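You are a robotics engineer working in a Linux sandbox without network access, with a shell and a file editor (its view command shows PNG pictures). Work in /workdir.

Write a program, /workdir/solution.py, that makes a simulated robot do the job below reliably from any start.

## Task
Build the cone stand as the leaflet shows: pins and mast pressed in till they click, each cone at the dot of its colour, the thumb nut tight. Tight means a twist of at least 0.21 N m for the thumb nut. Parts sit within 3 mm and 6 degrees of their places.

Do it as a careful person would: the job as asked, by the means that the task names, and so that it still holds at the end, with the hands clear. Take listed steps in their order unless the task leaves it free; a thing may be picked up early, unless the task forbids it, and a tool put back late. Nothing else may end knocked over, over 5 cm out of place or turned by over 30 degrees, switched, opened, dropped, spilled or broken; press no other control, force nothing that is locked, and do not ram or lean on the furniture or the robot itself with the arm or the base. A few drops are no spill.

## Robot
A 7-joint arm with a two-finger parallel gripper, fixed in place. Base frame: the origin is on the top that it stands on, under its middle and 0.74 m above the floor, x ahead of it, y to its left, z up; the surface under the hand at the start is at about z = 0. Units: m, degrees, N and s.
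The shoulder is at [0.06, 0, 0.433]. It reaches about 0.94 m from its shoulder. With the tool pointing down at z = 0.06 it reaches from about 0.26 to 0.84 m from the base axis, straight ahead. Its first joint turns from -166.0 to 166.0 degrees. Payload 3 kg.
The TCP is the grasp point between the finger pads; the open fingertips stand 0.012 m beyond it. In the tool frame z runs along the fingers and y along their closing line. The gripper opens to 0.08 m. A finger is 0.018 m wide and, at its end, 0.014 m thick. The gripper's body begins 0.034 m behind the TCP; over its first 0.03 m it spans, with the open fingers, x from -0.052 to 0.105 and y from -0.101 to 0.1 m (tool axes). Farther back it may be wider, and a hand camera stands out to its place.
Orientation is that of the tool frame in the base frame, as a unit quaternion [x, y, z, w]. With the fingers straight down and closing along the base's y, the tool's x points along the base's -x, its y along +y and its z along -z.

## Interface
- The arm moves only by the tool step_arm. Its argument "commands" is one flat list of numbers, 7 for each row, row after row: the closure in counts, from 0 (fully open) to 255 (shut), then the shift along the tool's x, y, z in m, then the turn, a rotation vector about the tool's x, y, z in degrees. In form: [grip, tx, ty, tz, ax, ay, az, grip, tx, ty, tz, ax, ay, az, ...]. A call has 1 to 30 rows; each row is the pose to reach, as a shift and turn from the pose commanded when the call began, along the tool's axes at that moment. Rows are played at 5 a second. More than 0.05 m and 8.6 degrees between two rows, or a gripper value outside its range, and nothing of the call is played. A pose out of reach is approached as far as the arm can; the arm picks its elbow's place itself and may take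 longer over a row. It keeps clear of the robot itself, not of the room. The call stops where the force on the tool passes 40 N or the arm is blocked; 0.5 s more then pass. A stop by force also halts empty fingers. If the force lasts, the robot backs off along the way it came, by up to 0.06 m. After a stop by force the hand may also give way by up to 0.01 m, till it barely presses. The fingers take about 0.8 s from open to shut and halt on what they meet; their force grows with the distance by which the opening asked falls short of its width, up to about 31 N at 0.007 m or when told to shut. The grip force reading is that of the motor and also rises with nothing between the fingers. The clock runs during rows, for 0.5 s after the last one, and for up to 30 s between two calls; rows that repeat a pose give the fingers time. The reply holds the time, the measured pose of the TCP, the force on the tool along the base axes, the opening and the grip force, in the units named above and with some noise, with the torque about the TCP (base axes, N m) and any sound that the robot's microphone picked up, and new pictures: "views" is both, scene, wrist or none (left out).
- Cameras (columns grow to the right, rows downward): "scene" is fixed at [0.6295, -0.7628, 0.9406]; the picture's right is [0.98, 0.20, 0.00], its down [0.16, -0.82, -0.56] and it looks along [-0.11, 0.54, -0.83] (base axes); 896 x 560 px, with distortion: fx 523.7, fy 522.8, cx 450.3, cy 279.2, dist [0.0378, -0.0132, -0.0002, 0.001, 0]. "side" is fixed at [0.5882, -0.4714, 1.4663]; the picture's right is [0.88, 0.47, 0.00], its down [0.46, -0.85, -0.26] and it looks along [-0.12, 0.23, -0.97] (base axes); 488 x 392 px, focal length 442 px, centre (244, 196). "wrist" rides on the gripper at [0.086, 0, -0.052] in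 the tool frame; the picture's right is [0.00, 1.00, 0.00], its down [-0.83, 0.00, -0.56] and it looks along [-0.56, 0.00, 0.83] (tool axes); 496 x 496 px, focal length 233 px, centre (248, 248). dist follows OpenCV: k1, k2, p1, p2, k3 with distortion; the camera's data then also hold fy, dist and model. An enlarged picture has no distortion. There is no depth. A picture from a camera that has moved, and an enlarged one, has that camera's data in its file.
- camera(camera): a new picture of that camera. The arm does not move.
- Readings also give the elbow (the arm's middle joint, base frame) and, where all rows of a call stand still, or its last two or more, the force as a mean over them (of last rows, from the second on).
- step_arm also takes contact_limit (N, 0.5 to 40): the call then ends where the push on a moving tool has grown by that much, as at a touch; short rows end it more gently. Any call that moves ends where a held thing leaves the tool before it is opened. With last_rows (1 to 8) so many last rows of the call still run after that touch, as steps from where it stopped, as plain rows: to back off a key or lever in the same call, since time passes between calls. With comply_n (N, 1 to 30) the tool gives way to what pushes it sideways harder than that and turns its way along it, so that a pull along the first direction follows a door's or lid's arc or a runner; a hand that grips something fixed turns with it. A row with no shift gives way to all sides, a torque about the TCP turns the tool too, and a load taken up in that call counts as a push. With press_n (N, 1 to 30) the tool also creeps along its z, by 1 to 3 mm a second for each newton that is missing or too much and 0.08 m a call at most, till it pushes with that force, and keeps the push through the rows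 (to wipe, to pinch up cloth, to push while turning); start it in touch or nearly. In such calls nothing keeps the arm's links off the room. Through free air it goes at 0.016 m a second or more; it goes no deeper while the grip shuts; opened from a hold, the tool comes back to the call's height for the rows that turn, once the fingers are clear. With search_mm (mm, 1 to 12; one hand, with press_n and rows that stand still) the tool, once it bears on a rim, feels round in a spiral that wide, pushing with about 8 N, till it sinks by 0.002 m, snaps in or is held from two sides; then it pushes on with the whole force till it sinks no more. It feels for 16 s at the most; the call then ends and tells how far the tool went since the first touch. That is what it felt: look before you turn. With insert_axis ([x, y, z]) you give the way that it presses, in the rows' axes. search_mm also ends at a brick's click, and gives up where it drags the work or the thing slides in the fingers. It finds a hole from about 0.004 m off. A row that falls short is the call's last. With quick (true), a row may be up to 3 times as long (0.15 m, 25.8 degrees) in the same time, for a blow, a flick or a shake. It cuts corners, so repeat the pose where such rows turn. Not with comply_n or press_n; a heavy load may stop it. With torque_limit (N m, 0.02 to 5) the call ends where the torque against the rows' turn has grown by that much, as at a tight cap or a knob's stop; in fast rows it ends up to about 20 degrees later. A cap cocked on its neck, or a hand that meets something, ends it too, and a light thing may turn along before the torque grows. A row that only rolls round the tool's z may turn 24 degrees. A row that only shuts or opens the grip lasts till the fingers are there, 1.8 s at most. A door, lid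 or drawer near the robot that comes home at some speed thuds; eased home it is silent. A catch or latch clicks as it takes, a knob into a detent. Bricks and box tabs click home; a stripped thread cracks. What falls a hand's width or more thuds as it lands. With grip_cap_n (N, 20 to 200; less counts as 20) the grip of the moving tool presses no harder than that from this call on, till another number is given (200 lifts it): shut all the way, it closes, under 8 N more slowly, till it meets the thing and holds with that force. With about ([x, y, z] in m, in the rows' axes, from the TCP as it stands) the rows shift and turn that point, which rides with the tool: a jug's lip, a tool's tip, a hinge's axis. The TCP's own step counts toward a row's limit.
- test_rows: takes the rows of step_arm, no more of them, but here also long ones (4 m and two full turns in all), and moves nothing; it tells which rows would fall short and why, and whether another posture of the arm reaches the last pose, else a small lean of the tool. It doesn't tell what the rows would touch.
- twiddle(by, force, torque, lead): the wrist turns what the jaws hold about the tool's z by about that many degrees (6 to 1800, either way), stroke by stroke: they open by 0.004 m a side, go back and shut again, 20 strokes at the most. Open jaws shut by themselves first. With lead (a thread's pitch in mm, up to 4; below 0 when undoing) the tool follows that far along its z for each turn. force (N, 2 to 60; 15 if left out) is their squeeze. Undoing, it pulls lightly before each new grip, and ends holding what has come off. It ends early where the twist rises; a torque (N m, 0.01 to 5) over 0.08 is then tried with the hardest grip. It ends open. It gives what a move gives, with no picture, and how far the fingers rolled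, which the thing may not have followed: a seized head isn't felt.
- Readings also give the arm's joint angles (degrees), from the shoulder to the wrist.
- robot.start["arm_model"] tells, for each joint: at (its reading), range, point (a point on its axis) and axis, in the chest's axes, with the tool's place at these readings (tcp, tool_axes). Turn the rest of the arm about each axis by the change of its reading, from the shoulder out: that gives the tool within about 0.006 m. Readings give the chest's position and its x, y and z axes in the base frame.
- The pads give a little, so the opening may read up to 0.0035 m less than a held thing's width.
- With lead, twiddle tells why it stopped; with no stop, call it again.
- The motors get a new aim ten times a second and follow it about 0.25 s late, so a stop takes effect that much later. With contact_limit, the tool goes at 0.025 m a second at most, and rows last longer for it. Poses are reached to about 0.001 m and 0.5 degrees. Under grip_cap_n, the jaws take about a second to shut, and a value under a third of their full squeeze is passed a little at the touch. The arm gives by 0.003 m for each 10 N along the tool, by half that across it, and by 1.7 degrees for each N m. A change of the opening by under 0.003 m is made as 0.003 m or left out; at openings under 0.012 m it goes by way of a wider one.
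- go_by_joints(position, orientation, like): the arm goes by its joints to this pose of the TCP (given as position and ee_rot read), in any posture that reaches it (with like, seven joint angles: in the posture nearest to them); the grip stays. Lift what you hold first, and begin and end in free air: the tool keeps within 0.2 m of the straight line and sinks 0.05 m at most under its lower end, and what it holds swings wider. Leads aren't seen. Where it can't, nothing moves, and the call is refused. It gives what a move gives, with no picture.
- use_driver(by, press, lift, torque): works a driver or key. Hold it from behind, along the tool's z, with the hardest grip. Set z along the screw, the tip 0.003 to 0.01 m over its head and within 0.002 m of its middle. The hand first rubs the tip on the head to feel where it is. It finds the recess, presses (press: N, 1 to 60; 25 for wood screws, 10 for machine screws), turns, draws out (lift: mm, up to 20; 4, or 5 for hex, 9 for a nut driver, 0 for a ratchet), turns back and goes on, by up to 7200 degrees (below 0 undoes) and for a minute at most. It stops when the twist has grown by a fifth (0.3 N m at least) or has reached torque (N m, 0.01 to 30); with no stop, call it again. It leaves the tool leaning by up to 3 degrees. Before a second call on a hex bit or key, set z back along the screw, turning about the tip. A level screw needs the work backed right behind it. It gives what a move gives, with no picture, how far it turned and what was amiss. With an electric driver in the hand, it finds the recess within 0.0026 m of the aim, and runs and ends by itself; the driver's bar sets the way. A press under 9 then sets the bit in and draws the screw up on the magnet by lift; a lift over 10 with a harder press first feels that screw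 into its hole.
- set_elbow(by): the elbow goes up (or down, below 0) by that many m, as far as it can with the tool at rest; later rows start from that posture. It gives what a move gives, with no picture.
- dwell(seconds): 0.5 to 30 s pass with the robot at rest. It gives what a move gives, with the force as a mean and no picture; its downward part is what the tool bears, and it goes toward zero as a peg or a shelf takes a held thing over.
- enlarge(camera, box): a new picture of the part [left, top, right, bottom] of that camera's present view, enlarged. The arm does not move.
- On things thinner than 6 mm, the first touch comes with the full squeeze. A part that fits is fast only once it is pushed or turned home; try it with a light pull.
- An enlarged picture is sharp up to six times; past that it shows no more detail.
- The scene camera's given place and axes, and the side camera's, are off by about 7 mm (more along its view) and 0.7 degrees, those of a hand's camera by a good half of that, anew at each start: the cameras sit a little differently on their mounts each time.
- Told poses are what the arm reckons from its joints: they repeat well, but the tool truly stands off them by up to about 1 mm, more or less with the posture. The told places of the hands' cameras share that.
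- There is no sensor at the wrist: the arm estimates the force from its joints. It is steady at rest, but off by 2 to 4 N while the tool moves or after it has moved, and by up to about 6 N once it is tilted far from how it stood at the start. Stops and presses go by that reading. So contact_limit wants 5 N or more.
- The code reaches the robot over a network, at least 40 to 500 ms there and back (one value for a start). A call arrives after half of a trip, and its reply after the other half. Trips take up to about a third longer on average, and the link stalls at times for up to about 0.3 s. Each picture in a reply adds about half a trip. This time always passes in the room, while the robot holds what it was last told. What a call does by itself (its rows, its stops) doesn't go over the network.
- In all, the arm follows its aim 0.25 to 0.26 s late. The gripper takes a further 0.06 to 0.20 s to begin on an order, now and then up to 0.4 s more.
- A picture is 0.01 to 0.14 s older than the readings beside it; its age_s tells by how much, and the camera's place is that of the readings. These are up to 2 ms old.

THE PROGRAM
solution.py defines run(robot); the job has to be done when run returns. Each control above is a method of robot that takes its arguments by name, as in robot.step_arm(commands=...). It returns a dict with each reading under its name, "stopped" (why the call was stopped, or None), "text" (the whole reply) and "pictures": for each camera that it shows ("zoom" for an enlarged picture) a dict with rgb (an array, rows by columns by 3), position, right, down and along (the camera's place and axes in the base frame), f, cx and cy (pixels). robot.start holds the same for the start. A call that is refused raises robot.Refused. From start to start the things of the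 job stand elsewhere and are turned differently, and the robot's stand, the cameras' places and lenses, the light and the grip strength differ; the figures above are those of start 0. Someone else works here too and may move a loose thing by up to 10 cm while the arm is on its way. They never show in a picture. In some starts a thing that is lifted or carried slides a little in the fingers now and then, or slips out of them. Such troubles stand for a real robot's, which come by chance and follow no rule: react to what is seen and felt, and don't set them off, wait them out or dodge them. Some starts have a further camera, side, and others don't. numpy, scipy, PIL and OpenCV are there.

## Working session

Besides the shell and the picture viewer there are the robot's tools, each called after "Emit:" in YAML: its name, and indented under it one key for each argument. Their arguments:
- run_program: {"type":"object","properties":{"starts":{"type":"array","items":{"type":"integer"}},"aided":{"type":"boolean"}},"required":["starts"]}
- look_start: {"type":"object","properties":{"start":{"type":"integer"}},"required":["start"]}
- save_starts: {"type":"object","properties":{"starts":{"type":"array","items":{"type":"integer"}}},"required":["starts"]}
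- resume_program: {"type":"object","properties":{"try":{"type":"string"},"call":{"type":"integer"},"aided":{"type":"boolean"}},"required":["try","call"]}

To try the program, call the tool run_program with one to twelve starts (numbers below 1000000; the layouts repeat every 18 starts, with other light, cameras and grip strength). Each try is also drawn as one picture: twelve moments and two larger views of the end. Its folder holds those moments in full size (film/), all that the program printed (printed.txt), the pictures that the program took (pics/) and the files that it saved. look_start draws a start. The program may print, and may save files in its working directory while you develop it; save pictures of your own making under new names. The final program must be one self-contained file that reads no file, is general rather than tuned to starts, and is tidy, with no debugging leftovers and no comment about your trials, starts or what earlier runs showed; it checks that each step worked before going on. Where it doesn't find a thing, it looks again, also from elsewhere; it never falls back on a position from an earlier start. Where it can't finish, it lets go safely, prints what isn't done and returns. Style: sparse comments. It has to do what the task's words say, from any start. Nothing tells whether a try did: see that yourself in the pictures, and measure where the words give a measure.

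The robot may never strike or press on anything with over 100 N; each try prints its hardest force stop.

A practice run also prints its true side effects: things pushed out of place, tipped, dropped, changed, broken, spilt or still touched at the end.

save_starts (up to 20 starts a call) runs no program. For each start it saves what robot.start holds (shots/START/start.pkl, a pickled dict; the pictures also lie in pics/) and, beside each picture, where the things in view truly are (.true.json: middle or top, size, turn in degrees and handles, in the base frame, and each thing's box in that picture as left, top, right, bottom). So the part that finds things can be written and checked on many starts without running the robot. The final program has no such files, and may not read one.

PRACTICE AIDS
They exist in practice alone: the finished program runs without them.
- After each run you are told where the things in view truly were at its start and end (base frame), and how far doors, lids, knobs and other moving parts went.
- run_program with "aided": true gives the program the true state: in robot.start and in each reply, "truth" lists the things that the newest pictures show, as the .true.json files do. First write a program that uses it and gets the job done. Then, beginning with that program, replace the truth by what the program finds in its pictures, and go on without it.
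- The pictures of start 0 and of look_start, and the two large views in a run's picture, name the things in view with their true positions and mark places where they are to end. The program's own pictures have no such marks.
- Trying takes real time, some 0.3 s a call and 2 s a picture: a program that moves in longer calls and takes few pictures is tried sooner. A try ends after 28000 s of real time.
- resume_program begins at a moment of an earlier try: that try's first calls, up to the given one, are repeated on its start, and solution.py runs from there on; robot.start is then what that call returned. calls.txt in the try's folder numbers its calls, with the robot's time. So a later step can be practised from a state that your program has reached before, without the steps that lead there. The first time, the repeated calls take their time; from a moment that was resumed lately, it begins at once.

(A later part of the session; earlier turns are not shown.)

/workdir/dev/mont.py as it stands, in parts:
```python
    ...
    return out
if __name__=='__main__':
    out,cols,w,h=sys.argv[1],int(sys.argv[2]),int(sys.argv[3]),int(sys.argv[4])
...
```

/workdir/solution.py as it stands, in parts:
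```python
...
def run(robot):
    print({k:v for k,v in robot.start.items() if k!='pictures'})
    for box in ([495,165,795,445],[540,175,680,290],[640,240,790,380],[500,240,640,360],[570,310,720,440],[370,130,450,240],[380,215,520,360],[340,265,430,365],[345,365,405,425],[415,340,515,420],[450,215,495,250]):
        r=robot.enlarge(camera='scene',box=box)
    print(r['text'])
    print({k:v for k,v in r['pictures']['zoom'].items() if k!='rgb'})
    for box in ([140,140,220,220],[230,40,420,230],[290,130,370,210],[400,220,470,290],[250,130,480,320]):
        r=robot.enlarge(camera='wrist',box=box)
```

View /workdir/v/a.png

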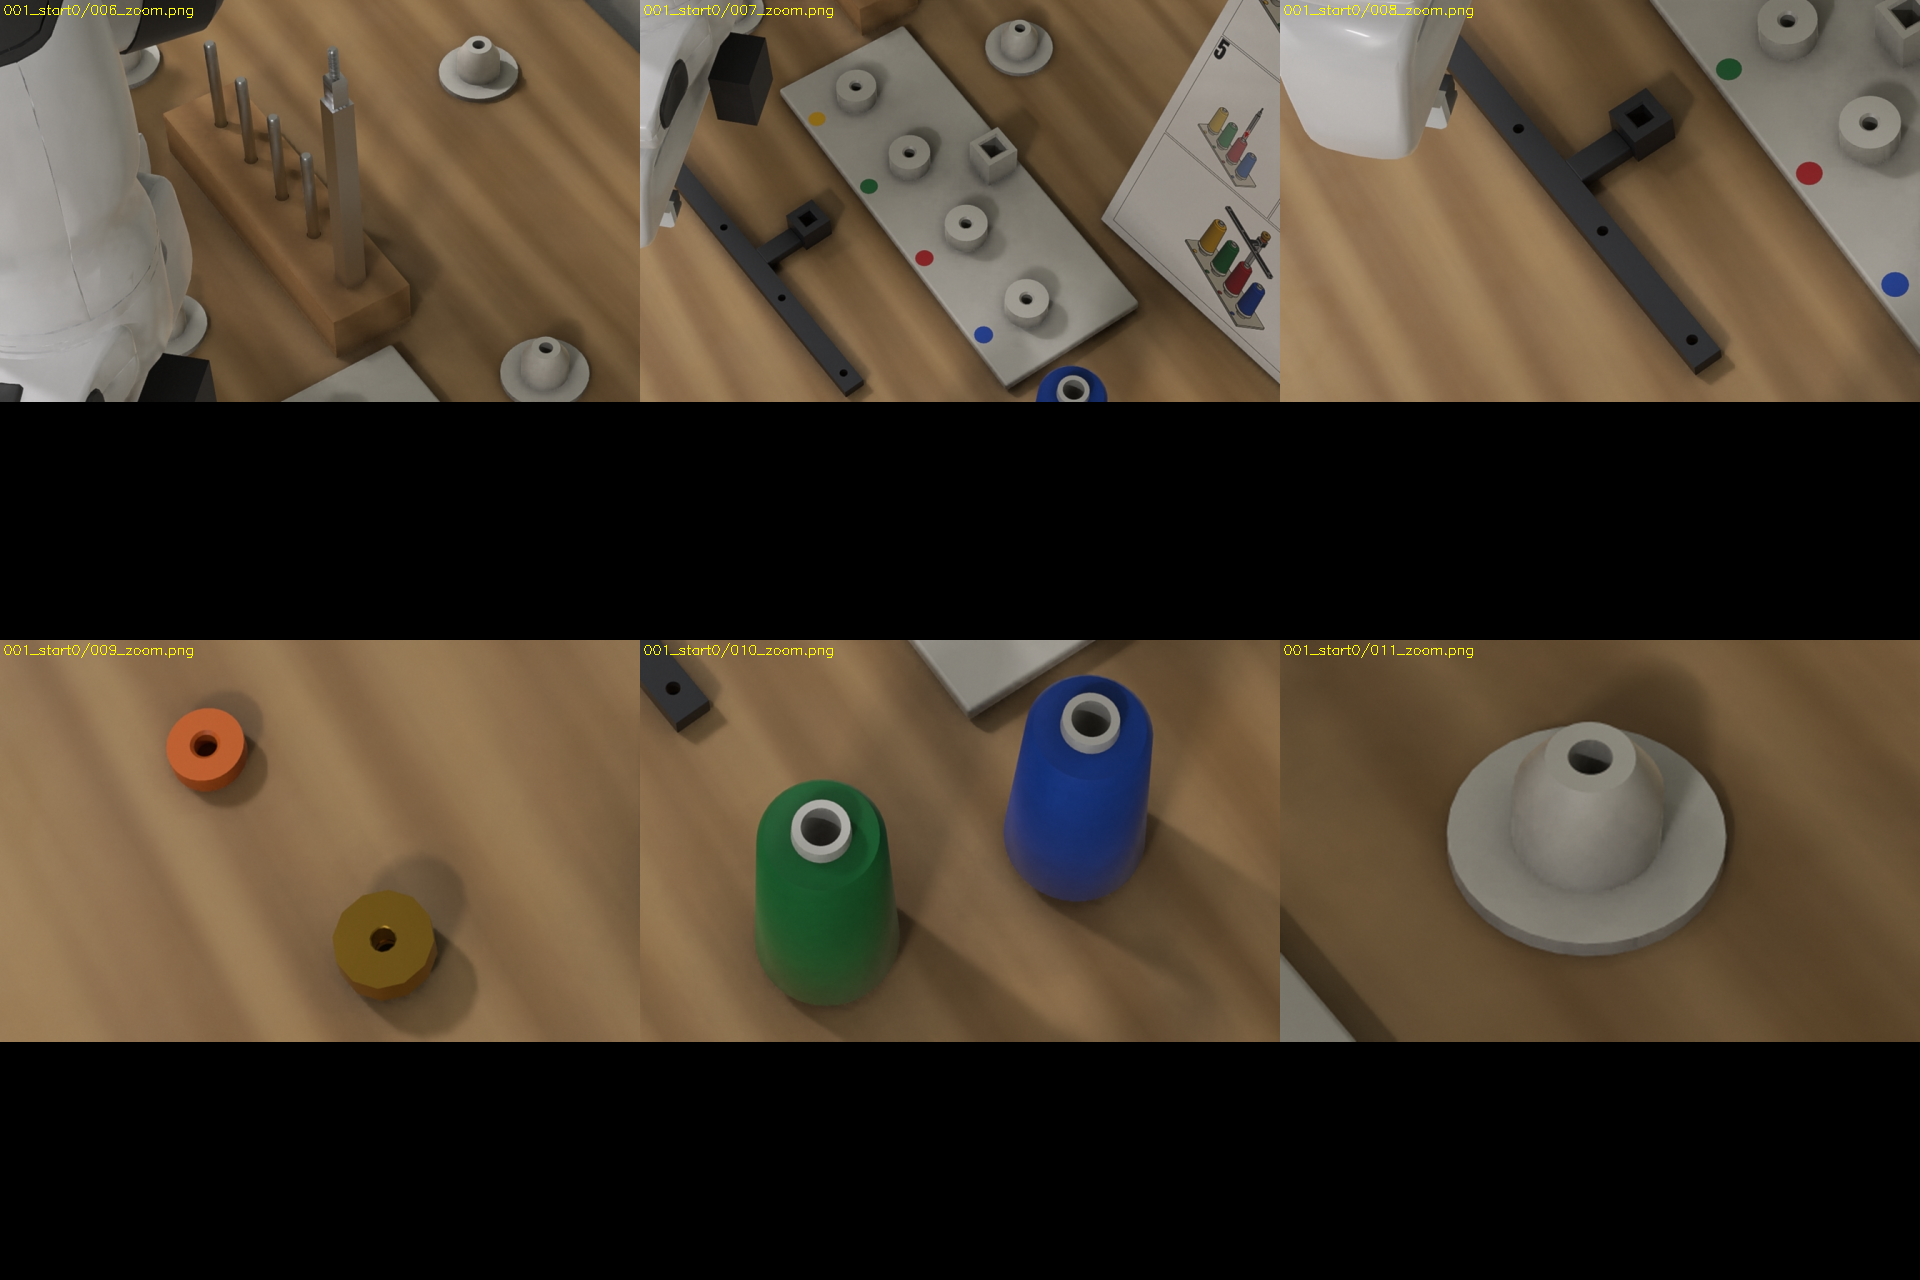

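View /workdir/v/b.png

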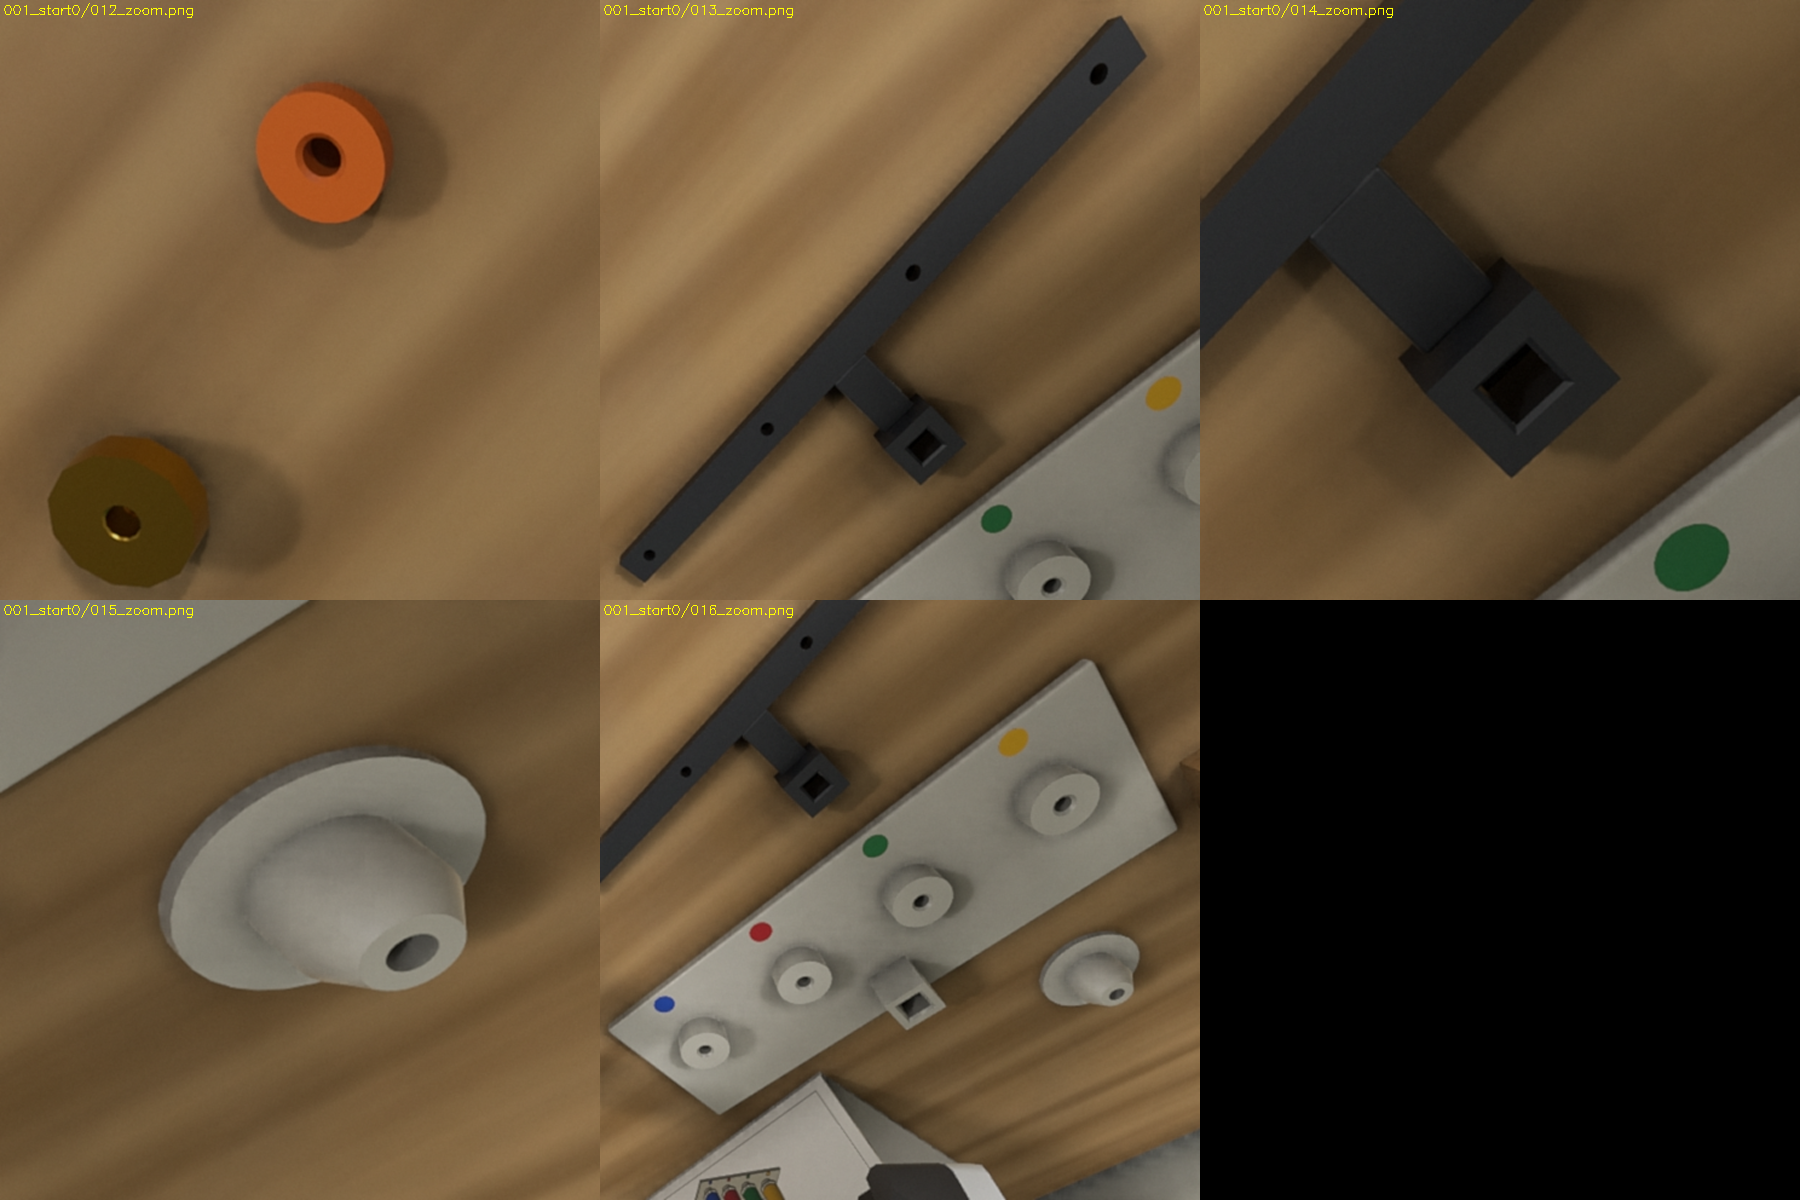

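View /workdir/v/c.png

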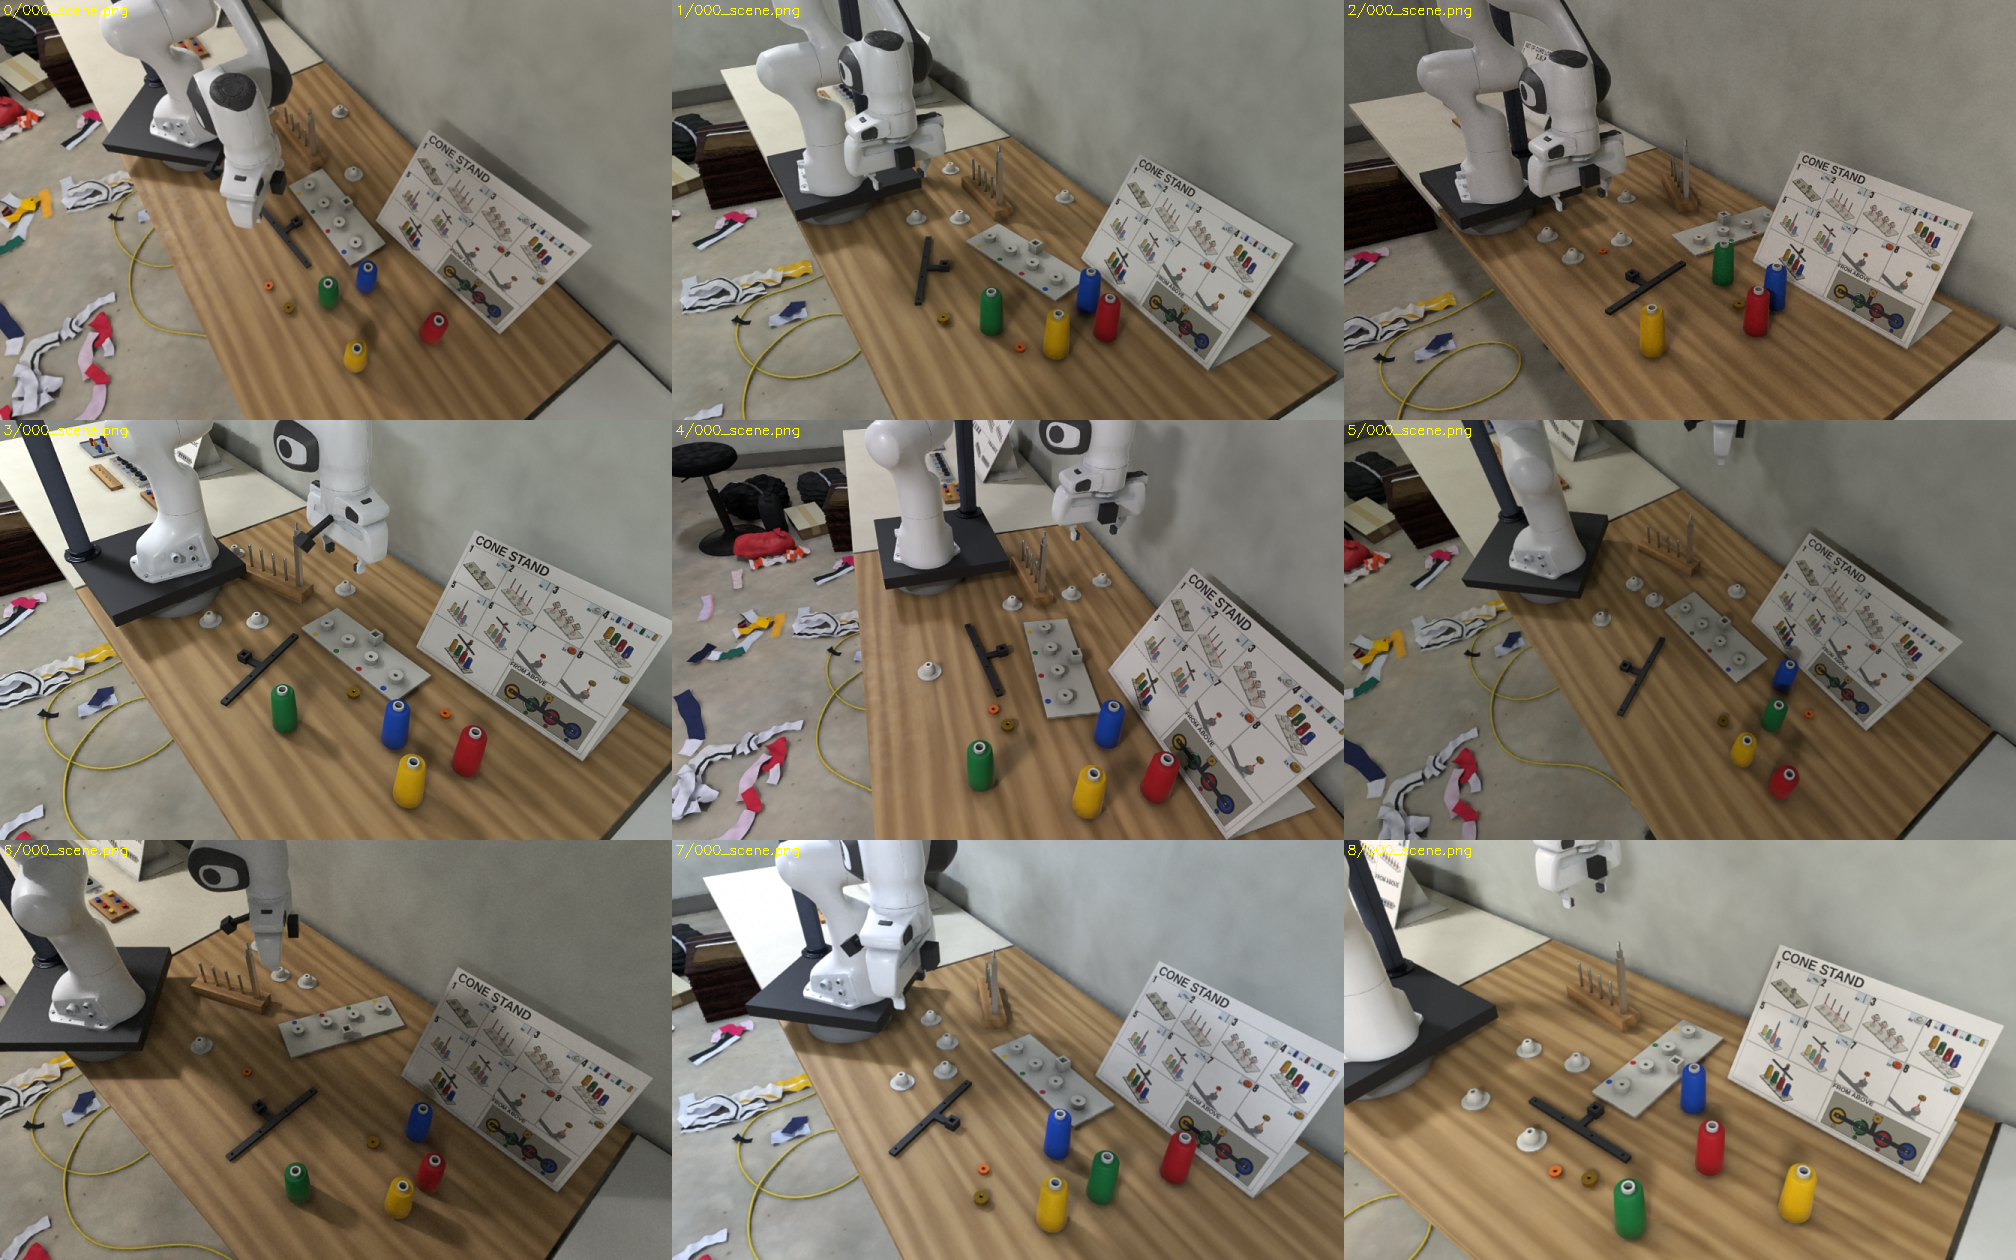

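View /workdir/v/d.png

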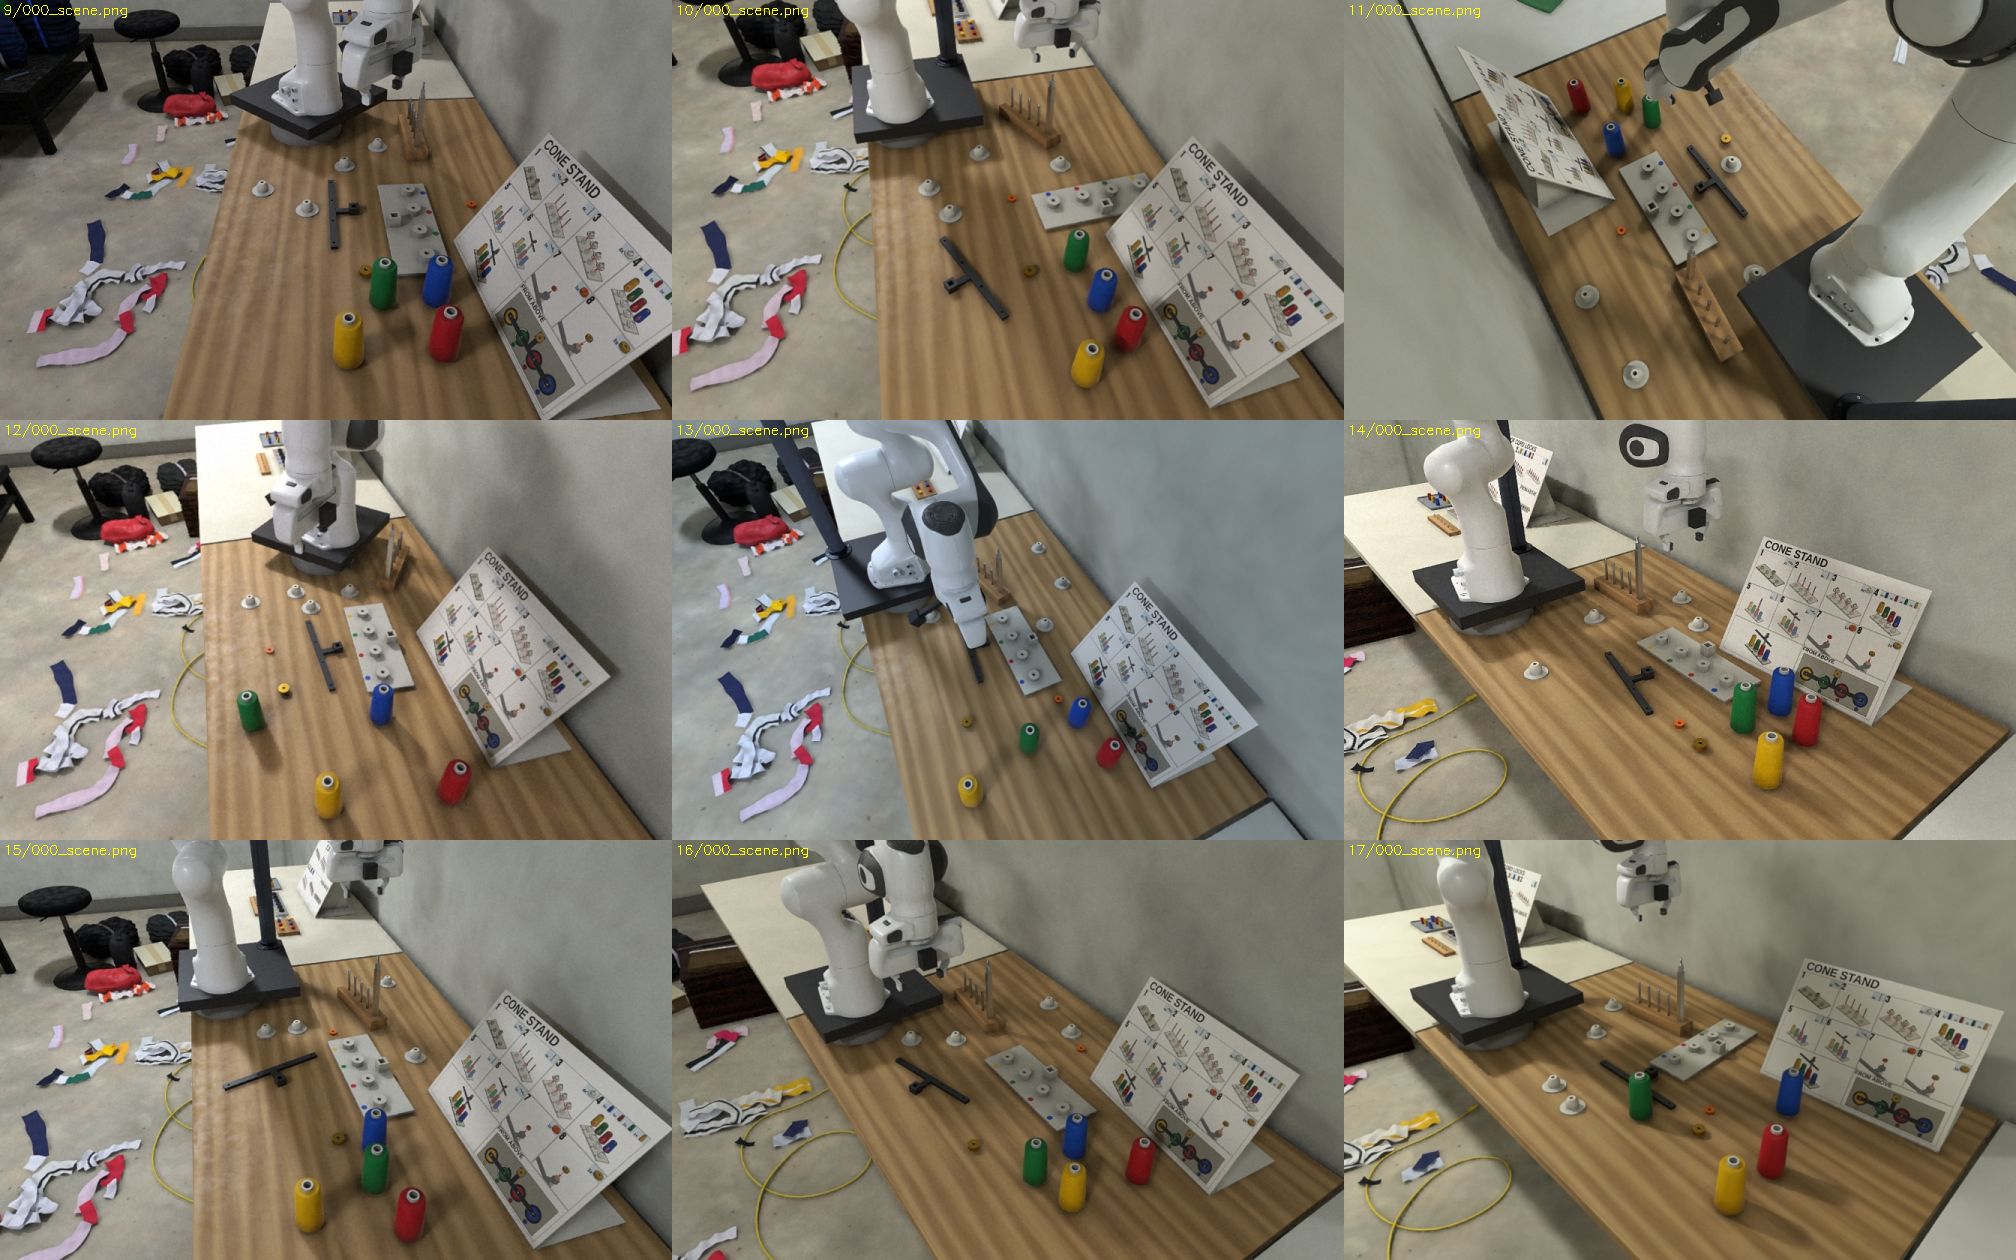

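```bash
cd /workdir; cat > dev/lay.py <<'E'
import json,glob,pickle,numpy as np,sys
def truth(s):
    T={}
    for f in glob.glob(f'/workdir/shots/{s}/pics/*.true.json'):
        for t in json.load(open(f))['things']:
            T[(t['name'],tuple(t['centre']))]=t
    return list(T.values())
if __name__=='__main__':
  for s in range(18):
    st=pickle.load(open(f'shots/{s}/start.pkl','rb'))
    print('==',s,st['position'],st['ee_rot'],st['joint angles'],list(st['pictures']), st['chest position'])
    w=st['pictures']['wrist'];sc=st['pictures']['scene']
    from scipy.spatial.transform import Rotation as R
    Rm=R.from_quat(st['ee_rot']).as_matrix()
    print('  wrist',np.round(Rm.T@(w['position']-st['position']),4),np.round(Rm.T@w['along'],3),np.round(Rm.T@w['right'],3),w['f'],w['rgb'].shape,w.get('dist'),' scene',sc['position'],sc['f'],sc['rgb'].shape)
    print('  ',' | '.join(f"{t['name'].replace('overlock cone','').replace('cone ','')} {t['centre'][0]:.2f},{t['centre'][1]:.2f} r{np.hypot(*t['centre'][:2]):.2f}"+(f" y{t['yaw']:.0f} z{t['foot_top_z']}" if t['name'] in('cone stand base','square mast','thread guide') else '') for t in sorted(truth(s),key=lambda t:t['name']) ))
E
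python dev/lay.py; cat shots/*/pics/*.true.json | grep -o '"name": "[^"]*", "centre": [^]]*], "size": [^]]*]' | sed 's/"centre": [^]]*]//' | sort | uniq -c
```

```text
== 0 [0.3814, -0.3357, 0.2769] [-0.001, 1.0, 0.0, 0.0] [-45.0, 0.6, -1.3, 143.8, 0.0, 35.6, -46.3] ['scene', 'wrist', 'side'] [0.0001, -0.0001, 0.4331]
  wrist [ 0.0863 -0.0006 -0.0513] [-0.562 -0.001  0.827] [-0.002  1.    -0.   ] 233.3 (496, 496, 3) None  scene [ 0.6295 -0.7628  0.9406] 523.7 (560, 896, 3)
   blue  0.62,-0.37 r0.72 | seat 0.28,-0.03 r0.28 | seat 0.18,0.20 r0.27 | seat 0.43,0.24 r0.49 | seat 0.53,-0.02 r0.53 | stand base 0.50,-0.17 r0.53 y-44 z[0.0, 0.038] | green  0.54,-0.43 r0.69 | red  0.79,-0.46 r0.92 | spool pin 0.28,0.12 r0.31 | spool pin 0.31,0.10 r0.32 | spool pin 0.34,0.07 r0.34 | spool pin 0.36,0.04 r0.37 | square mast 0.40,0.01 r0.40 y-45 z[0.005, 0.224] | thick washer 0.38,-0.42 r0.57 | thread guide 0.38,-0.24 r0.45 y-40 z[0.0, 0.02] | yellow  0.63,-0.56 r0.84
== 1 [0.4835, 0.0408, 0.3169] [0.0, 1.0, 0.0, 0.0] [3.3, -10.7, 2.3, 149.5, 0.6, 41.1, 5.1] ['scene', 'wrist', 'side'] [0.0, 0.0001, 0.433]
  wrist [ 0.0863 -0.0007 -0.0512] [-0.563  0.     0.827] [0.001 1.    0.001] 233.3 (496, 496, 3) None  scene [ 1.4559 -0.2861  0.8848] 745.1 (560, 896, 3)
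   blue  0.73,0.36 r0.82 | seat 0.20,0.17 r0.26 | seat 0.32,0.60 r0.68 | seat -0.01,0.38 r0.38 | seat 0.26,0.28 r0.38 | stand base 0.51,0.34 r0.61 y13 z[0.0, 0.038] | green  0.68,0.14 r0.69 | red  0.82,0.35 r0.89 | spool pin 0.13,0.39 r0.41 | spool pin 0.17,0.39 r0.43 | spool pin 0.21,0.39 r0.44 | spool pin 0.25,0.39 r0.46 | square mast 0.29,0.39 r0.49 y-2 z[0.005, 0.224] | thick washer 0.76,0.17 r0.78 | thread guide 0.42,0.12 r0.44 y-29 z[0.0, 0.02] | yellow  0.80,0.23 r0.83
== 2 [0.5417, 0.0141, 0.2764] [0.0, 1.0, 0.0, 0.0] [-12.4, 3.3, 14.0, 140.5, -1.4, 36.3, 2.7] ['scene', 'wrist', 'side'] [-0.0002, 0.0002, 0.4329]
  wrist [ 0.0866 -0.0008 -0.0509] [-0.562  0.001  0.827] [ 0.  1. -0.] 233.3 (496, 496, 3) None  scene [ 1.4622 -0.4543  0.7954] 745.1 (560, 896, 3)
   blue  0.79,0.34 r0.86 | seat 0.35,0.21 r0.41 | seat 0.34,0.07 r0.35 | seat 0.21,0.07 r0.22 | seat 0.15,0.36 r0.39 | stand base 0.49,0.49 r0.69 y83 z[0.0, 0.038] | green  0.65,0.31 r0.72 | red  0.83,0.24 r0.86 | spool pin 0.16,0.53 r0.55 | spool pin 0.20,0.51 r0.55 | spool pin 0.23,0.50 r0.55 | spool pin 0.27,0.48 r0.55 | square mast 0.31,0.47 r0.56 y-23 z[0.005, 0.224] | thick washer 0.36,0.15 r0.39 | thread guide 0.54,0.15 r0.56 y101 z[0.0, 0.02] | yellow  0.74,0.04 r0.75
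== 3 [0.1889, -0.4778, 0.2862] [0.0, 1.0, 0.0, 0.0] [-74.2, 3.9, -0.7, 137.7, 0.0, 38.5, -74.9] ['scene', 'wrist', 'side'] [-0.0001, -0.0, 0.4329]
  wrist [ 0.0861 -0.0009 -0.0508] [-0.563  0.     0.826] [-0.002  1.    -0.001] 233.3 (496, 496, 3) None  scene [-0.3402 -1.1187  0.8205] 660.3 (560, 896, 3)
   blue  0.12,-0.72 r0.73 | seat 0.22,0.07 r0.23 | seat 0.01,-0.17 r0.17 | seat 0.36,-0.28 r0.46 | seat 0.10,-0.24 r0.26 | stand base 0.24,-0.49 r0.55 y-87 z[0.0, 0.038] | green  -0.02,-0.56 r0.56 | red  0.19,-0.85 r0.87 | spool pin 0.20,-0.06 r0.21 | spool pin 0.21,-0.10 r0.23 | spool pin 0.23,-0.14 r0.26 | spool pin 0.24,-0.18 r0.30 | square mast 0.25,-0.22 r0.33 y-71 z[0.005, 0.224] | thick washer 0.25,-0.74 r0.78 | thread guide 0.02,-0.36 r0.36 y19 z[0.0, 0.02] | yellow  0.06,-0.82 r0.83
== 4 [0.3796, 0.3409, 0.2942] [0.0, 1.0, 0.0, 0.0] [45.7, -1.2, 1.2, 142.7, 0.0, 38.5, 46.8] ['scene', 'wrist', 'side'] [-0.0002, 0.0002, 0.4329]
  wrist [ 0.0863 -0.0008 -0.0512] [-0.561  0.001  0.828] [ 0.001  1.    -0.001] 233.3 (496, 496, 3) None  scene [ 1.185  -0.1039  0.7803] 603.2 (560, 896, 3)
   blue  0.71,0.26 r0.75 | seat 0.22,0.20 r0.30 | seat 0.42,-0.06 r0.42 | seat 0.23,0.38 r0.44 | seat 0.19,0.49 r0.53 | stand base 0.48,0.24 r0.54 y-9 z[0.0, 0.038] | green  0.73,-0.01 r0.73 | red  0.84,0.29 r0.89 | spool pin 0.06,0.28 r0.29 | spool pin 0.10,0.28 r0.30 | spool pin 0.14,0.28 r0.32 | spool pin 0.18,0.28 r0.34 | square mast 0.23,0.28 r0.36 y0 z[0.005, 0.224] | thick washer 0.57,0.05 r0.57 | thread guide 0.40,0.10 r0.42 y3 z[0.0, 0.02] | yellow  0.83,0.16 r0.84
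== 5 [0.5104, 0.2296, 0.347] [0.0, 1.0, 0.001, 0.0] [26.0, -1.0, 1.0, 133.1, 0.1, 47.8, 26.9] ['scene', 'wrist', 'side'] [-0.0002, 0.0, 0.4331]
  wrist [ 0.086  -0.0008 -0.0513] [-0.563  0.     0.826] [0.001 1.    0.   ] 233.3 (496, 496, 3) None  scene [ 0.5369 -0.828   0.9447] 519.8 (560, 896, 3)
   blue  0.74,-0.30 r0.79 | seat 0.27,0.01 r0.27 | seat 0.20,-0.14 r0.25 | seat 0.60,0.02 r0.60 | seat 0.35,-0.05 r0.35 | stand base 0.54,-0.16 r0.57 y-44 z[0.0, 0.038] | green  0.71,-0.41 r0.82 | red  0.73,-0.56 r0.92 | spool pin 0.29,0.17 r0.34 | spool pin 0.33,0.16 r0.36 | spool pin 0.36,0.14 r0.39 | spool pin 0.40,0.12 r0.42 | square mast 0.44,0.10 r0.45 y-27 z[0.005, 0.224] | thick washer 0.80,-0.37 r0.89 | thread guide 0.34,-0.31 r0.46 y74 z[0.0, 0.02] | yellow  0.64,-0.50 r0.81
== 6 [0.4844, -0.0254, 0.2899] [-0.001, 1.0, 0.0, -0.001] [10.5, -7.3, -14.3, 150.6, -3.0, 36.6, -1.4] ['scene', 'wrist', 'side'] [0.0001, 0.0, 0.4332]
  wrist [ 0.0861 -0.0009 -0.0509] [-0.563 -0.001  0.827] [-0.001  1.     0.   ] 233.3 (496, 496, 3) None  scene [ 0.61   -0.8395  0.9627] 630.2 (560, 896, 3)
   blue  0.80,-0.32 r0.86 | seat 0.26,-0.06 r0.27 | seat 0.53,0.18 r0.56 | seat 0.37,0.34 r0.51 | seat 0.45,0.21 r0.49 | stand base 0.63,0.01 r0.63 y-160 z[0.0, 0.038] | green  0.54,-0.46 r0.70 | red  0.81,-0.44 r0.92 | spool pin 0.24,0.14 r0.28 | spool pin 0.28,0.13 r0.31 | spool pin 0.32,0.12 r0.34 | spool pin 0.35,0.10 r0.37 | square mast 0.40,0.08 r0.41 y-22 z[0.005, 0.224] | thick washer 0.39,-0.15 r0.42 | thread guide 0.45,-0.27 r0.52 y44 z[0.0, 0.02] | yellow  0.74,-0.49 r0.88
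== 7 [0.3376, -0.3361, 0.3459] [-0.001, 1.0, 0.0, 0.0] [-50.1, -12.2, -0.3, 146.0, -0.1, 46.2, -50.4] ['scene', 'wrist', 'side'] [0.0001, -0.0, 0.433]
  wrist [ 0.086  -0.0008 -0.051 ] [-0.561 -0.002  0.828] [-0.001  1.     0.001] 233.3 (496, 496, 3) None  scene [ 0.6542 -1.0294  0.7833] 667.8 (560, 896, 3)
   blue  0.61,-0.35 r0.71 | seat 0.22,0.04 r0.22 | seat 0.23,-0.22 r0.32 | seat 0.29,-0.05 r0.30 | seat 0.32,-0.16 r0.36 | stand base 0.57,-0.13 r0.58 y-44 z[0.0, 0.038] | green  0.71,-0.44 r0.83 | red  0.84,-0.36 r0.92 | spool pin 0.33,0.22 r0.40 | spool pin 0.35,0.18 r0.39 | spool pin 0.36,0.14 r0.39 | spool pin 0.38,0.11 r0.39 | square mast 0.39,0.06 r0.40 y-69 z[0.005, 0.224] | thick washer 0.48,-0.43 r0.64 | thread guide 0.37,-0.32 r0.48 y-111 z[0.0, 0.02] | yellow  0.63,-0.51 r0.81
== 8 [0.2769, 0.398, 0.3328] [-0.001, 1.0, 0.0, 0.0] [60.0, -7.9, 1.4, 143.6, 0.2, 44.3, 61.2] ['scene', 'wrist', 'side'] [-0.0, 0.0001, 0.433]
  wrist [ 0.0862 -0.0006 -0.0512] [-0.563  0.001  0.826] [-0.001  1.    -0.002] 233.3 (496, 496, 3) None  scene [ 1.0543 -0.3435  0.7759] 707.2 (560, 896, 3)
   blue  0.63,0.30 r0.69 | seat 0.26,0.05 r0.26 | seat 0.34,0.26 r0.43 | seat 0.43,0.05 r0.43 | seat 0.22,0.23 r0.32 | stand base 0.50,0.36 r0.62 y-91 z[0.0, 0.038] | green  0.70,0.02 r0.70 | red  0.74,0.20 r0.76 | spool pin 0.17,0.46 r0.49 | spool pin 0.20,0.45 r0.50 | spool pin 0.24,0.45 r0.51 | spool pin 0.28,0.44 r0.52 | square mast 0.33,0.43 r0.54 y-9 z[0.005, 0.224] | thick washer 0.52,0.02 r0.52 | thread guide 0.48,0.15 r0.50 y0 z[0.0, 0.02] | yellow  0.90,0.20 r0.92
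== 9 [0.4432, -0.1982, 0.3261] [-0.001, 1.0, 0.0, 0.001] [19.7, -15.7, -47.9, 147.6, -16.7, 44.3, -15.1] ['scene', 'wrist', 'side'] [-0.0001, -0.0, 0.433]
  wrist [ 0.0862 -0.0008 -0.0512] [-0.561 -0.     0.828] [-0.  1.  0.] 233.3 (496, 496, 3) None  scene [ 0.9689 -0.8999  0.7163] 626.0 (560, 896, 3)
   blue  0.69,-0.32 r0.76 | seat 0.30,-0.29 r0.42 | seat 0.16,-0.31 r0.35 | seat 0.24,0.06 r0.25 | seat 0.24,-0.08 r0.25 | stand base 0.52,-0.17 r0.55 y135 z[0.0, 0.038] | green  0.62,-0.40 r0.73 | red  0.77,-0.41 r0.87 | spool pin 0.24,0.21 r0.32 | spool pin 0.27,0.18 r0.32 | spool pin 0.29,0.15 r0.33 | spool pin 0.32,0.12 r0.34 | square mast 0.35,0.09 r0.36 y-46 z[0.005, 0.224] | thick washer 0.59,-0.01 r0.59 | thread guide 0.37,-0.24 r0.44 y-45 z[0.0, 0.02] | yellow  0.65,-0.53 r0.84
== 10 [0.1804, 0.3985, 0.2738] [0.0, 1.0, 0.0, 0.0] [70.5, -6.2, 2.8, 152.8, 0.6, 33.4, 72.8] ['scene', 'wrist', 'side'] [0.0002, -0.0, 0.433]
  wrist [ 0.0863 -0.0011 -0.051 ] [-0.561  0.     0.828] [-0.  1.  0.] 233.3 (496, 496, 3) None  scene [1.1558 0.0468 0.8324] 606.9 (560, 896, 3)
   blue  0.72,0.34 r0.80 | seat 0.19,0.19 r0.27 | seat 0.29,0.04 r0.30 | seat 0.29,0.40 r0.49 | seat 0.40,0.08 r0.41 | stand base 0.44,0.45 r0.63 y-89 z[0.0, 0.038] | green  0.62,0.33 r0.70 | red  0.82,0.36 r0.89 | spool pin 0.03,0.33 r0.33 | spool pin 0.07,0.34 r0.35 | spool pin 0.11,0.36 r0.38 | spool pin 0.14,0.38 r0.40 | square mast 0.18,0.40 r0.44 y25 z[0.005, 0.224] | thick washer 0.38,0.24 r0.45 | thread guide 0.60,0.07 r0.61 y-158 z[0.0, 0.02] | yellow  0.86,0.26 r0.90
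== 11 [0.5489, 0.0915, 0.2684] [0.0, 1.0, 0.0, 0.001] [10.5, 6.4, 0.1, 137.7, 0.0, 35.9, 10.7] ['scene', 'wrist', 'side'] [0.0001, 0.0001, 0.4331]
  wrist [ 0.0861 -0.0008 -0.0512] [-0.561  0.001  0.828] [-0.001  1.    -0.001] 233.3 (496, 496, 3) None  scene [0.0032 0.4366 0.9591] 540.2 (560, 896, 3)
   blue  0.67,0.25 r0.72 | seat 0.13,0.49 r0.50 | seat 0.47,0.00 r0.47 | seat 0.17,0.13 r0.22 | seat 0.34,0.50 r0.61 | stand base 0.45,0.22 r0.50 y-2 z[0.0, 0.038] | green  0.71,0.11 r0.71 | red  0.86,0.26 r0.90 | spool pin 0.08,0.29 r0.30 | spool pin 0.12,0.28 r0.31 | spool pin 0.16,0.28 r0.32 | spool pin 0.20,0.28 r0.34 | square mast 0.24,0.27 r0.37 y-5 z[0.005, 0.224] | thick washer 0.45,0.35 r0.57 | thread guide 0.45,0.09 r0.45 y2 z[0.0, 0.02] | yellow  0.80,0.15 r0.81
== 12 [0.2187, -0.3747, 0.3486] [-0.001, 1.0, 0.0, 0.0] [-66.5, -17.6, -0.5, 151.0, -0.2, 46.7, -66.9] ['scene', 'wrist', 'side'] [-0.0, 0.0001, 0.4331]
  wrist [ 0.0861 -0.0007 -0.0511] [-0.562 -0.     0.827] [-0.001  1.     0.   ] 233.3 (496, 496, 3) None  scene [ 0.6743 -1.0173  0.8324] 548.6 (560, 896, 3)
   blue  0.47,-0.49 r0.68 | seat 0.12,-0.25 r0.28 | seat 0.03,-0.21 r0.22 | seat -0.06,-0.33 r0.33 | seat 0.18,-0.13 r0.22 | stand base 0.35,-0.29 r0.46 y-49 z[0.0, 0.038] | green  0.22,-0.66 r0.70 | red  0.67,-0.58 r0.89 | spool pin 0.23,0.12 r0.26 | spool pin 0.24,0.09 r0.26 | spool pin 0.25,0.05 r0.25 | spool pin 0.26,0.01 r0.26 | square mast 0.27,-0.04 r0.27 y-79 z[0.005, 0.224] | thick washer 0.12,-0.46 r0.47 | thread guide 0.26,-0.38 r0.46 y-43 z[0.0, 0.02] | yellow  0.47,-0.73 r0.87
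== 13 [0.0936, -0.4764, 0.3105] [0.002, 1.0, 0.001, 0.001] [-85.0, -1.5, -0.9, 140.1, 0.1, 41.5, -85.9] ['scene', 'wrist', 'side'] [-0.0002, 0.0001, 0.4329]
  wrist [ 0.0863 -0.0009 -0.051 ] [-0.561 -0.     0.828] [0.001 1.    0.001] 233.3 (496, 496, 3) None  scene [-0.0127 -0.9773  0.9435] 479.5 (560, 896, 3)
   blue  0.31,-0.68 r0.75 | seat 0.06,-0.16 r0.17 | seat 0.54,-0.00 r0.54 | seat 0.53,-0.21 r0.57 | seat 0.39,-0.35 r0.52 | stand base 0.28,-0.40 r0.49 y-90 z[0.0, 0.038] | green  0.16,-0.69 r0.71 | red  0.33,-0.80 r0.87 | spool pin 0.26,-0.02 r0.26 | spool pin 0.27,-0.06 r0.27 | spool pin 0.28,-0.10 r0.29 | spool pin 0.29,-0.14 r0.32 | square mast 0.30,-0.18 r0.35 y-75 z[0.005, 0.224] | thick washer 0.30,-0.61 r0.68 | thread guide 0.15,-0.34 r0.37 y-95 z[0.0, 0.02] | yellow  -0.01,-0.75 r0.75
== 14 [0.4762, 0.2947, 0.2994] [0.0, 1.0, 0.0, 0.0] [33.9, 4.5, 1.4, 134.4, -0.2, 41.1, 35.5] ['scene', 'wrist', 'side'] [0.0001, 0.0001, 0.433]
  wrist [ 0.0863 -0.0007 -0.051 ] [-0.564  0.001  0.826] [ 0.001  1.    -0.   ] 233.3 (496, 496, 3) None  scene [ 1.3993 -0.4775  0.7757] 745.1 (560, 896, 3)
   blue  0.79,0.30 r0.85 | seat 0.26,0.47 r0.54 | seat 0.41,0.40 r0.57 | seat 0.20,0.21 r0.29 | seat 0.33,-0.04 r0.33 | stand base 0.54,0.28 r0.61 y1 z[0.0, 0.038] | green  0.78,0.20 r0.80 | red  0.89,0.27 r0.93 | spool pin 0.07,0.34 r0.34 | spool pin 0.11,0.34 r0.35 | spool pin 0.15,0.34 r0.37 | spool pin 0.19,0.34 r0.39 | square mast 0.23,0.34 r0.41 y1 z[0.005, 0.224] | thick washer 0.69,0.11 r0.70 | thread guide 0.50,0.14 r0.52 y-13 z[0.0, 0.02] | yellow  0.91,0.13 r0.92
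== 15 [0.1397, 0.4069, 0.3602] [0.0, 1.0, 0.0, 0.0] [77.2, -17.4, 1.7, 148.8, 0.7, 48.6, 78.4] ['scene', 'wrist', 'side'] [-0.0, -0.0001, 0.433]
  wrist [ 0.0864 -0.001  -0.0508] [-0.563 -0.001  0.827] [-0.     1.     0.001] 233.3 (496, 496, 3) None  scene [1.2855 0.0296 0.7484] 590.7 (560, 896, 3)
   blue  0.70,0.26 r0.75 | seat 0.03,0.54 r0.54 | seat 0.21,0.10 r0.23 | seat 0.22,0.19 r0.29 | seat 0.43,0.47 r0.64 | stand base 0.47,0.32 r0.57 y2 z[0.0, 0.038] | green  0.79,0.23 r0.82 | red  0.90,0.26 r0.93 | spool pin 0.09,0.38 r0.39 | spool pin 0.13,0.39 r0.41 | spool pin 0.17,0.40 r0.43 | spool pin 0.21,0.41 r0.46 | square mast 0.26,0.41 r0.49 y11 z[0.005, 0.224] | thick washer 0.27,0.28 r0.39 | thread guide 0.42,0.10 r0.43 y-74 z[0.0, 0.02] | yellow  0.83,0.09 r0.84
== 16 [0.4196, 0.0369, 0.3443] [0.001, 1.0, 0.0, 0.001] [4.8, -25.9, 1.1, 159.0, 0.7, 46.7, 5.4] ['scene', 'wrist', 'side'] [0.0001, 0.0, 0.433]
  wrist [ 0.0863 -0.0009 -0.051 ] [-0.562  0.002  0.827] [ 0.001  1.    -0.002] 233.3 (496, 496, 3) None  scene [ 1.3764 -0.3766  0.9424] 745.1 (560, 896, 3)
   blue  0.75,0.21 r0.78 | seat 0.17,0.10 r0.19 | seat 0.40,0.49 r0.63 | seat 0.24,0.53 r0.58 | seat 0.24,0.20 r0.31 | stand base 0.53,0.28 r0.59 y0 z[0.0, 0.038] | green  0.76,0.10 r0.77 | red  0.88,0.28 r0.93 | spool pin 0.08,0.33 r0.34 | spool pin 0.12,0.33 r0.35 | spool pin 0.16,0.32 r0.36 | spool pin 0.20,0.32 r0.37 | square mast 0.24,0.31 r0.40 y-5 z[0.005, 0.224] | thick washer 0.47,0.47 r0.66 | thread guide 0.36,0.03 r0.37 y-164 z[0.0, 0.02] | yellow  0.86,0.12 r0.87
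== 17 [0.2412, 0.3976, 0.3112] [0.001, 1.0, 0.0, 0.0] [62.8, -8.1, 2.7, 147.7, 0.6, 40.3, 65.1] ['scene', 'wrist', 'side'] [0.0, 0.0, 0.433]
  wrist [ 0.0862 -0.001  -0.0512] [-0.562  0.001  0.827] [0.002 1.    0.   ] 233.3 (496, 496, 3) None  scene [ 1.2051 -0.442   0.6762] 623.1 (560, 896, 3)
   blue  0.79,0.31 r0.85 | seat 0.45,-0.03 r0.45 | seat 0.35,-0.02 r0.36 | seat 0.12,0.34 r0.36 | seat 0.22,0.20 r0.30 | stand base 0.49,0.37 r0.62 y-86 z[0.0, 0.038] | green  0.58,0.06 r0.58 | red  0.88,0.13 r0.89 | spool pin 0.20,0.38 r0.43 | spool pin 0.24,0.38 r0.45 | spool pin 0.28,0.38 r0.48 | spool pin 0.33,0.38 r0.50 | square mast 0.37,0.39 r0.54 y4 z[0.005, 0.224] | thick washer 0.68,0.18 r0.70 | thread guide 0.48,0.15 r0.51 y1 z[0.0, 0.02] | yellow  0.87,0.02 r0.87
     54 "name": "blue overlock cone", , "size": [0.054, 0.051, 0.11]
    216 "name": "cone seat", , "size": [0.056, 0.053, 0.028]
     54 "name": "cone stand base", , "size": [0.32, 0.12, 0.038]
     54 "name": "green overlock cone", , "size": [0.054, 0.051, 0.11]
     54 "name": "red overlock cone", , "size": [0.054, 0.051, 0.11]
    216 "name": "spool pin", , "size": [0.008, 0.008, 0.1]
     54 "name": "square mast", , "size": [0.014, 0.014, 0.219]
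     54 "name": "thick washer", , "size": [0.022, 0.021, 0.008]
     54 "name": "thread guide", , "size": [0.26, 0.072, 0.02]
     54 "name": "yellow overlock cone", , "size": [0.054, 0.051, 0.11]
```

Emit:
save_starts:
  starts: [18,19,20,21,31,39,49,1003,5000,77777]

```text
shots/18: start.pkl, pics/000_scene.true.json, pics/000_wrist.true.json, pics/000_side.true.json
shots/19: start.pkl, pics/000_scene.true.json, pics/000_wrist.true.json, pics/000_side.true.json
shots/20: start.pkl, pics/000_scene.true.json, pics/000_wrist.true.json, pics/000_side.true.json
shots/21: start.pkl, pics/000_scene.true.json, pics/000_wrist.true.json, pics/000_side.true.json
shots/31: start.pkl, pics/000_scene.true.json, pics/000_wrist.true.json, pics/000_side.true.json
shots/39: start.pkl, pics/000_scene.true.json, pics/000_wrist.true.json, pics/000_side.true.json
shots/49: start.pkl, pics/000_scene.true.json, pics/000_wrist.true.json, pics/000_side.true.json
shots/1003: start.pkl, pics/000_scene.true.json, pics/000_wrist.true.json, pics/000_side.true.json
shots/5000: start.pkl, pics/000_scene.true.json, pics/000_wrist.true.json, pics/000_side.true.json
shots/77777: start.pkl, pics/000_scene.true.json, pics/000_wrist.true.json, pics/000_side.true.json
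```

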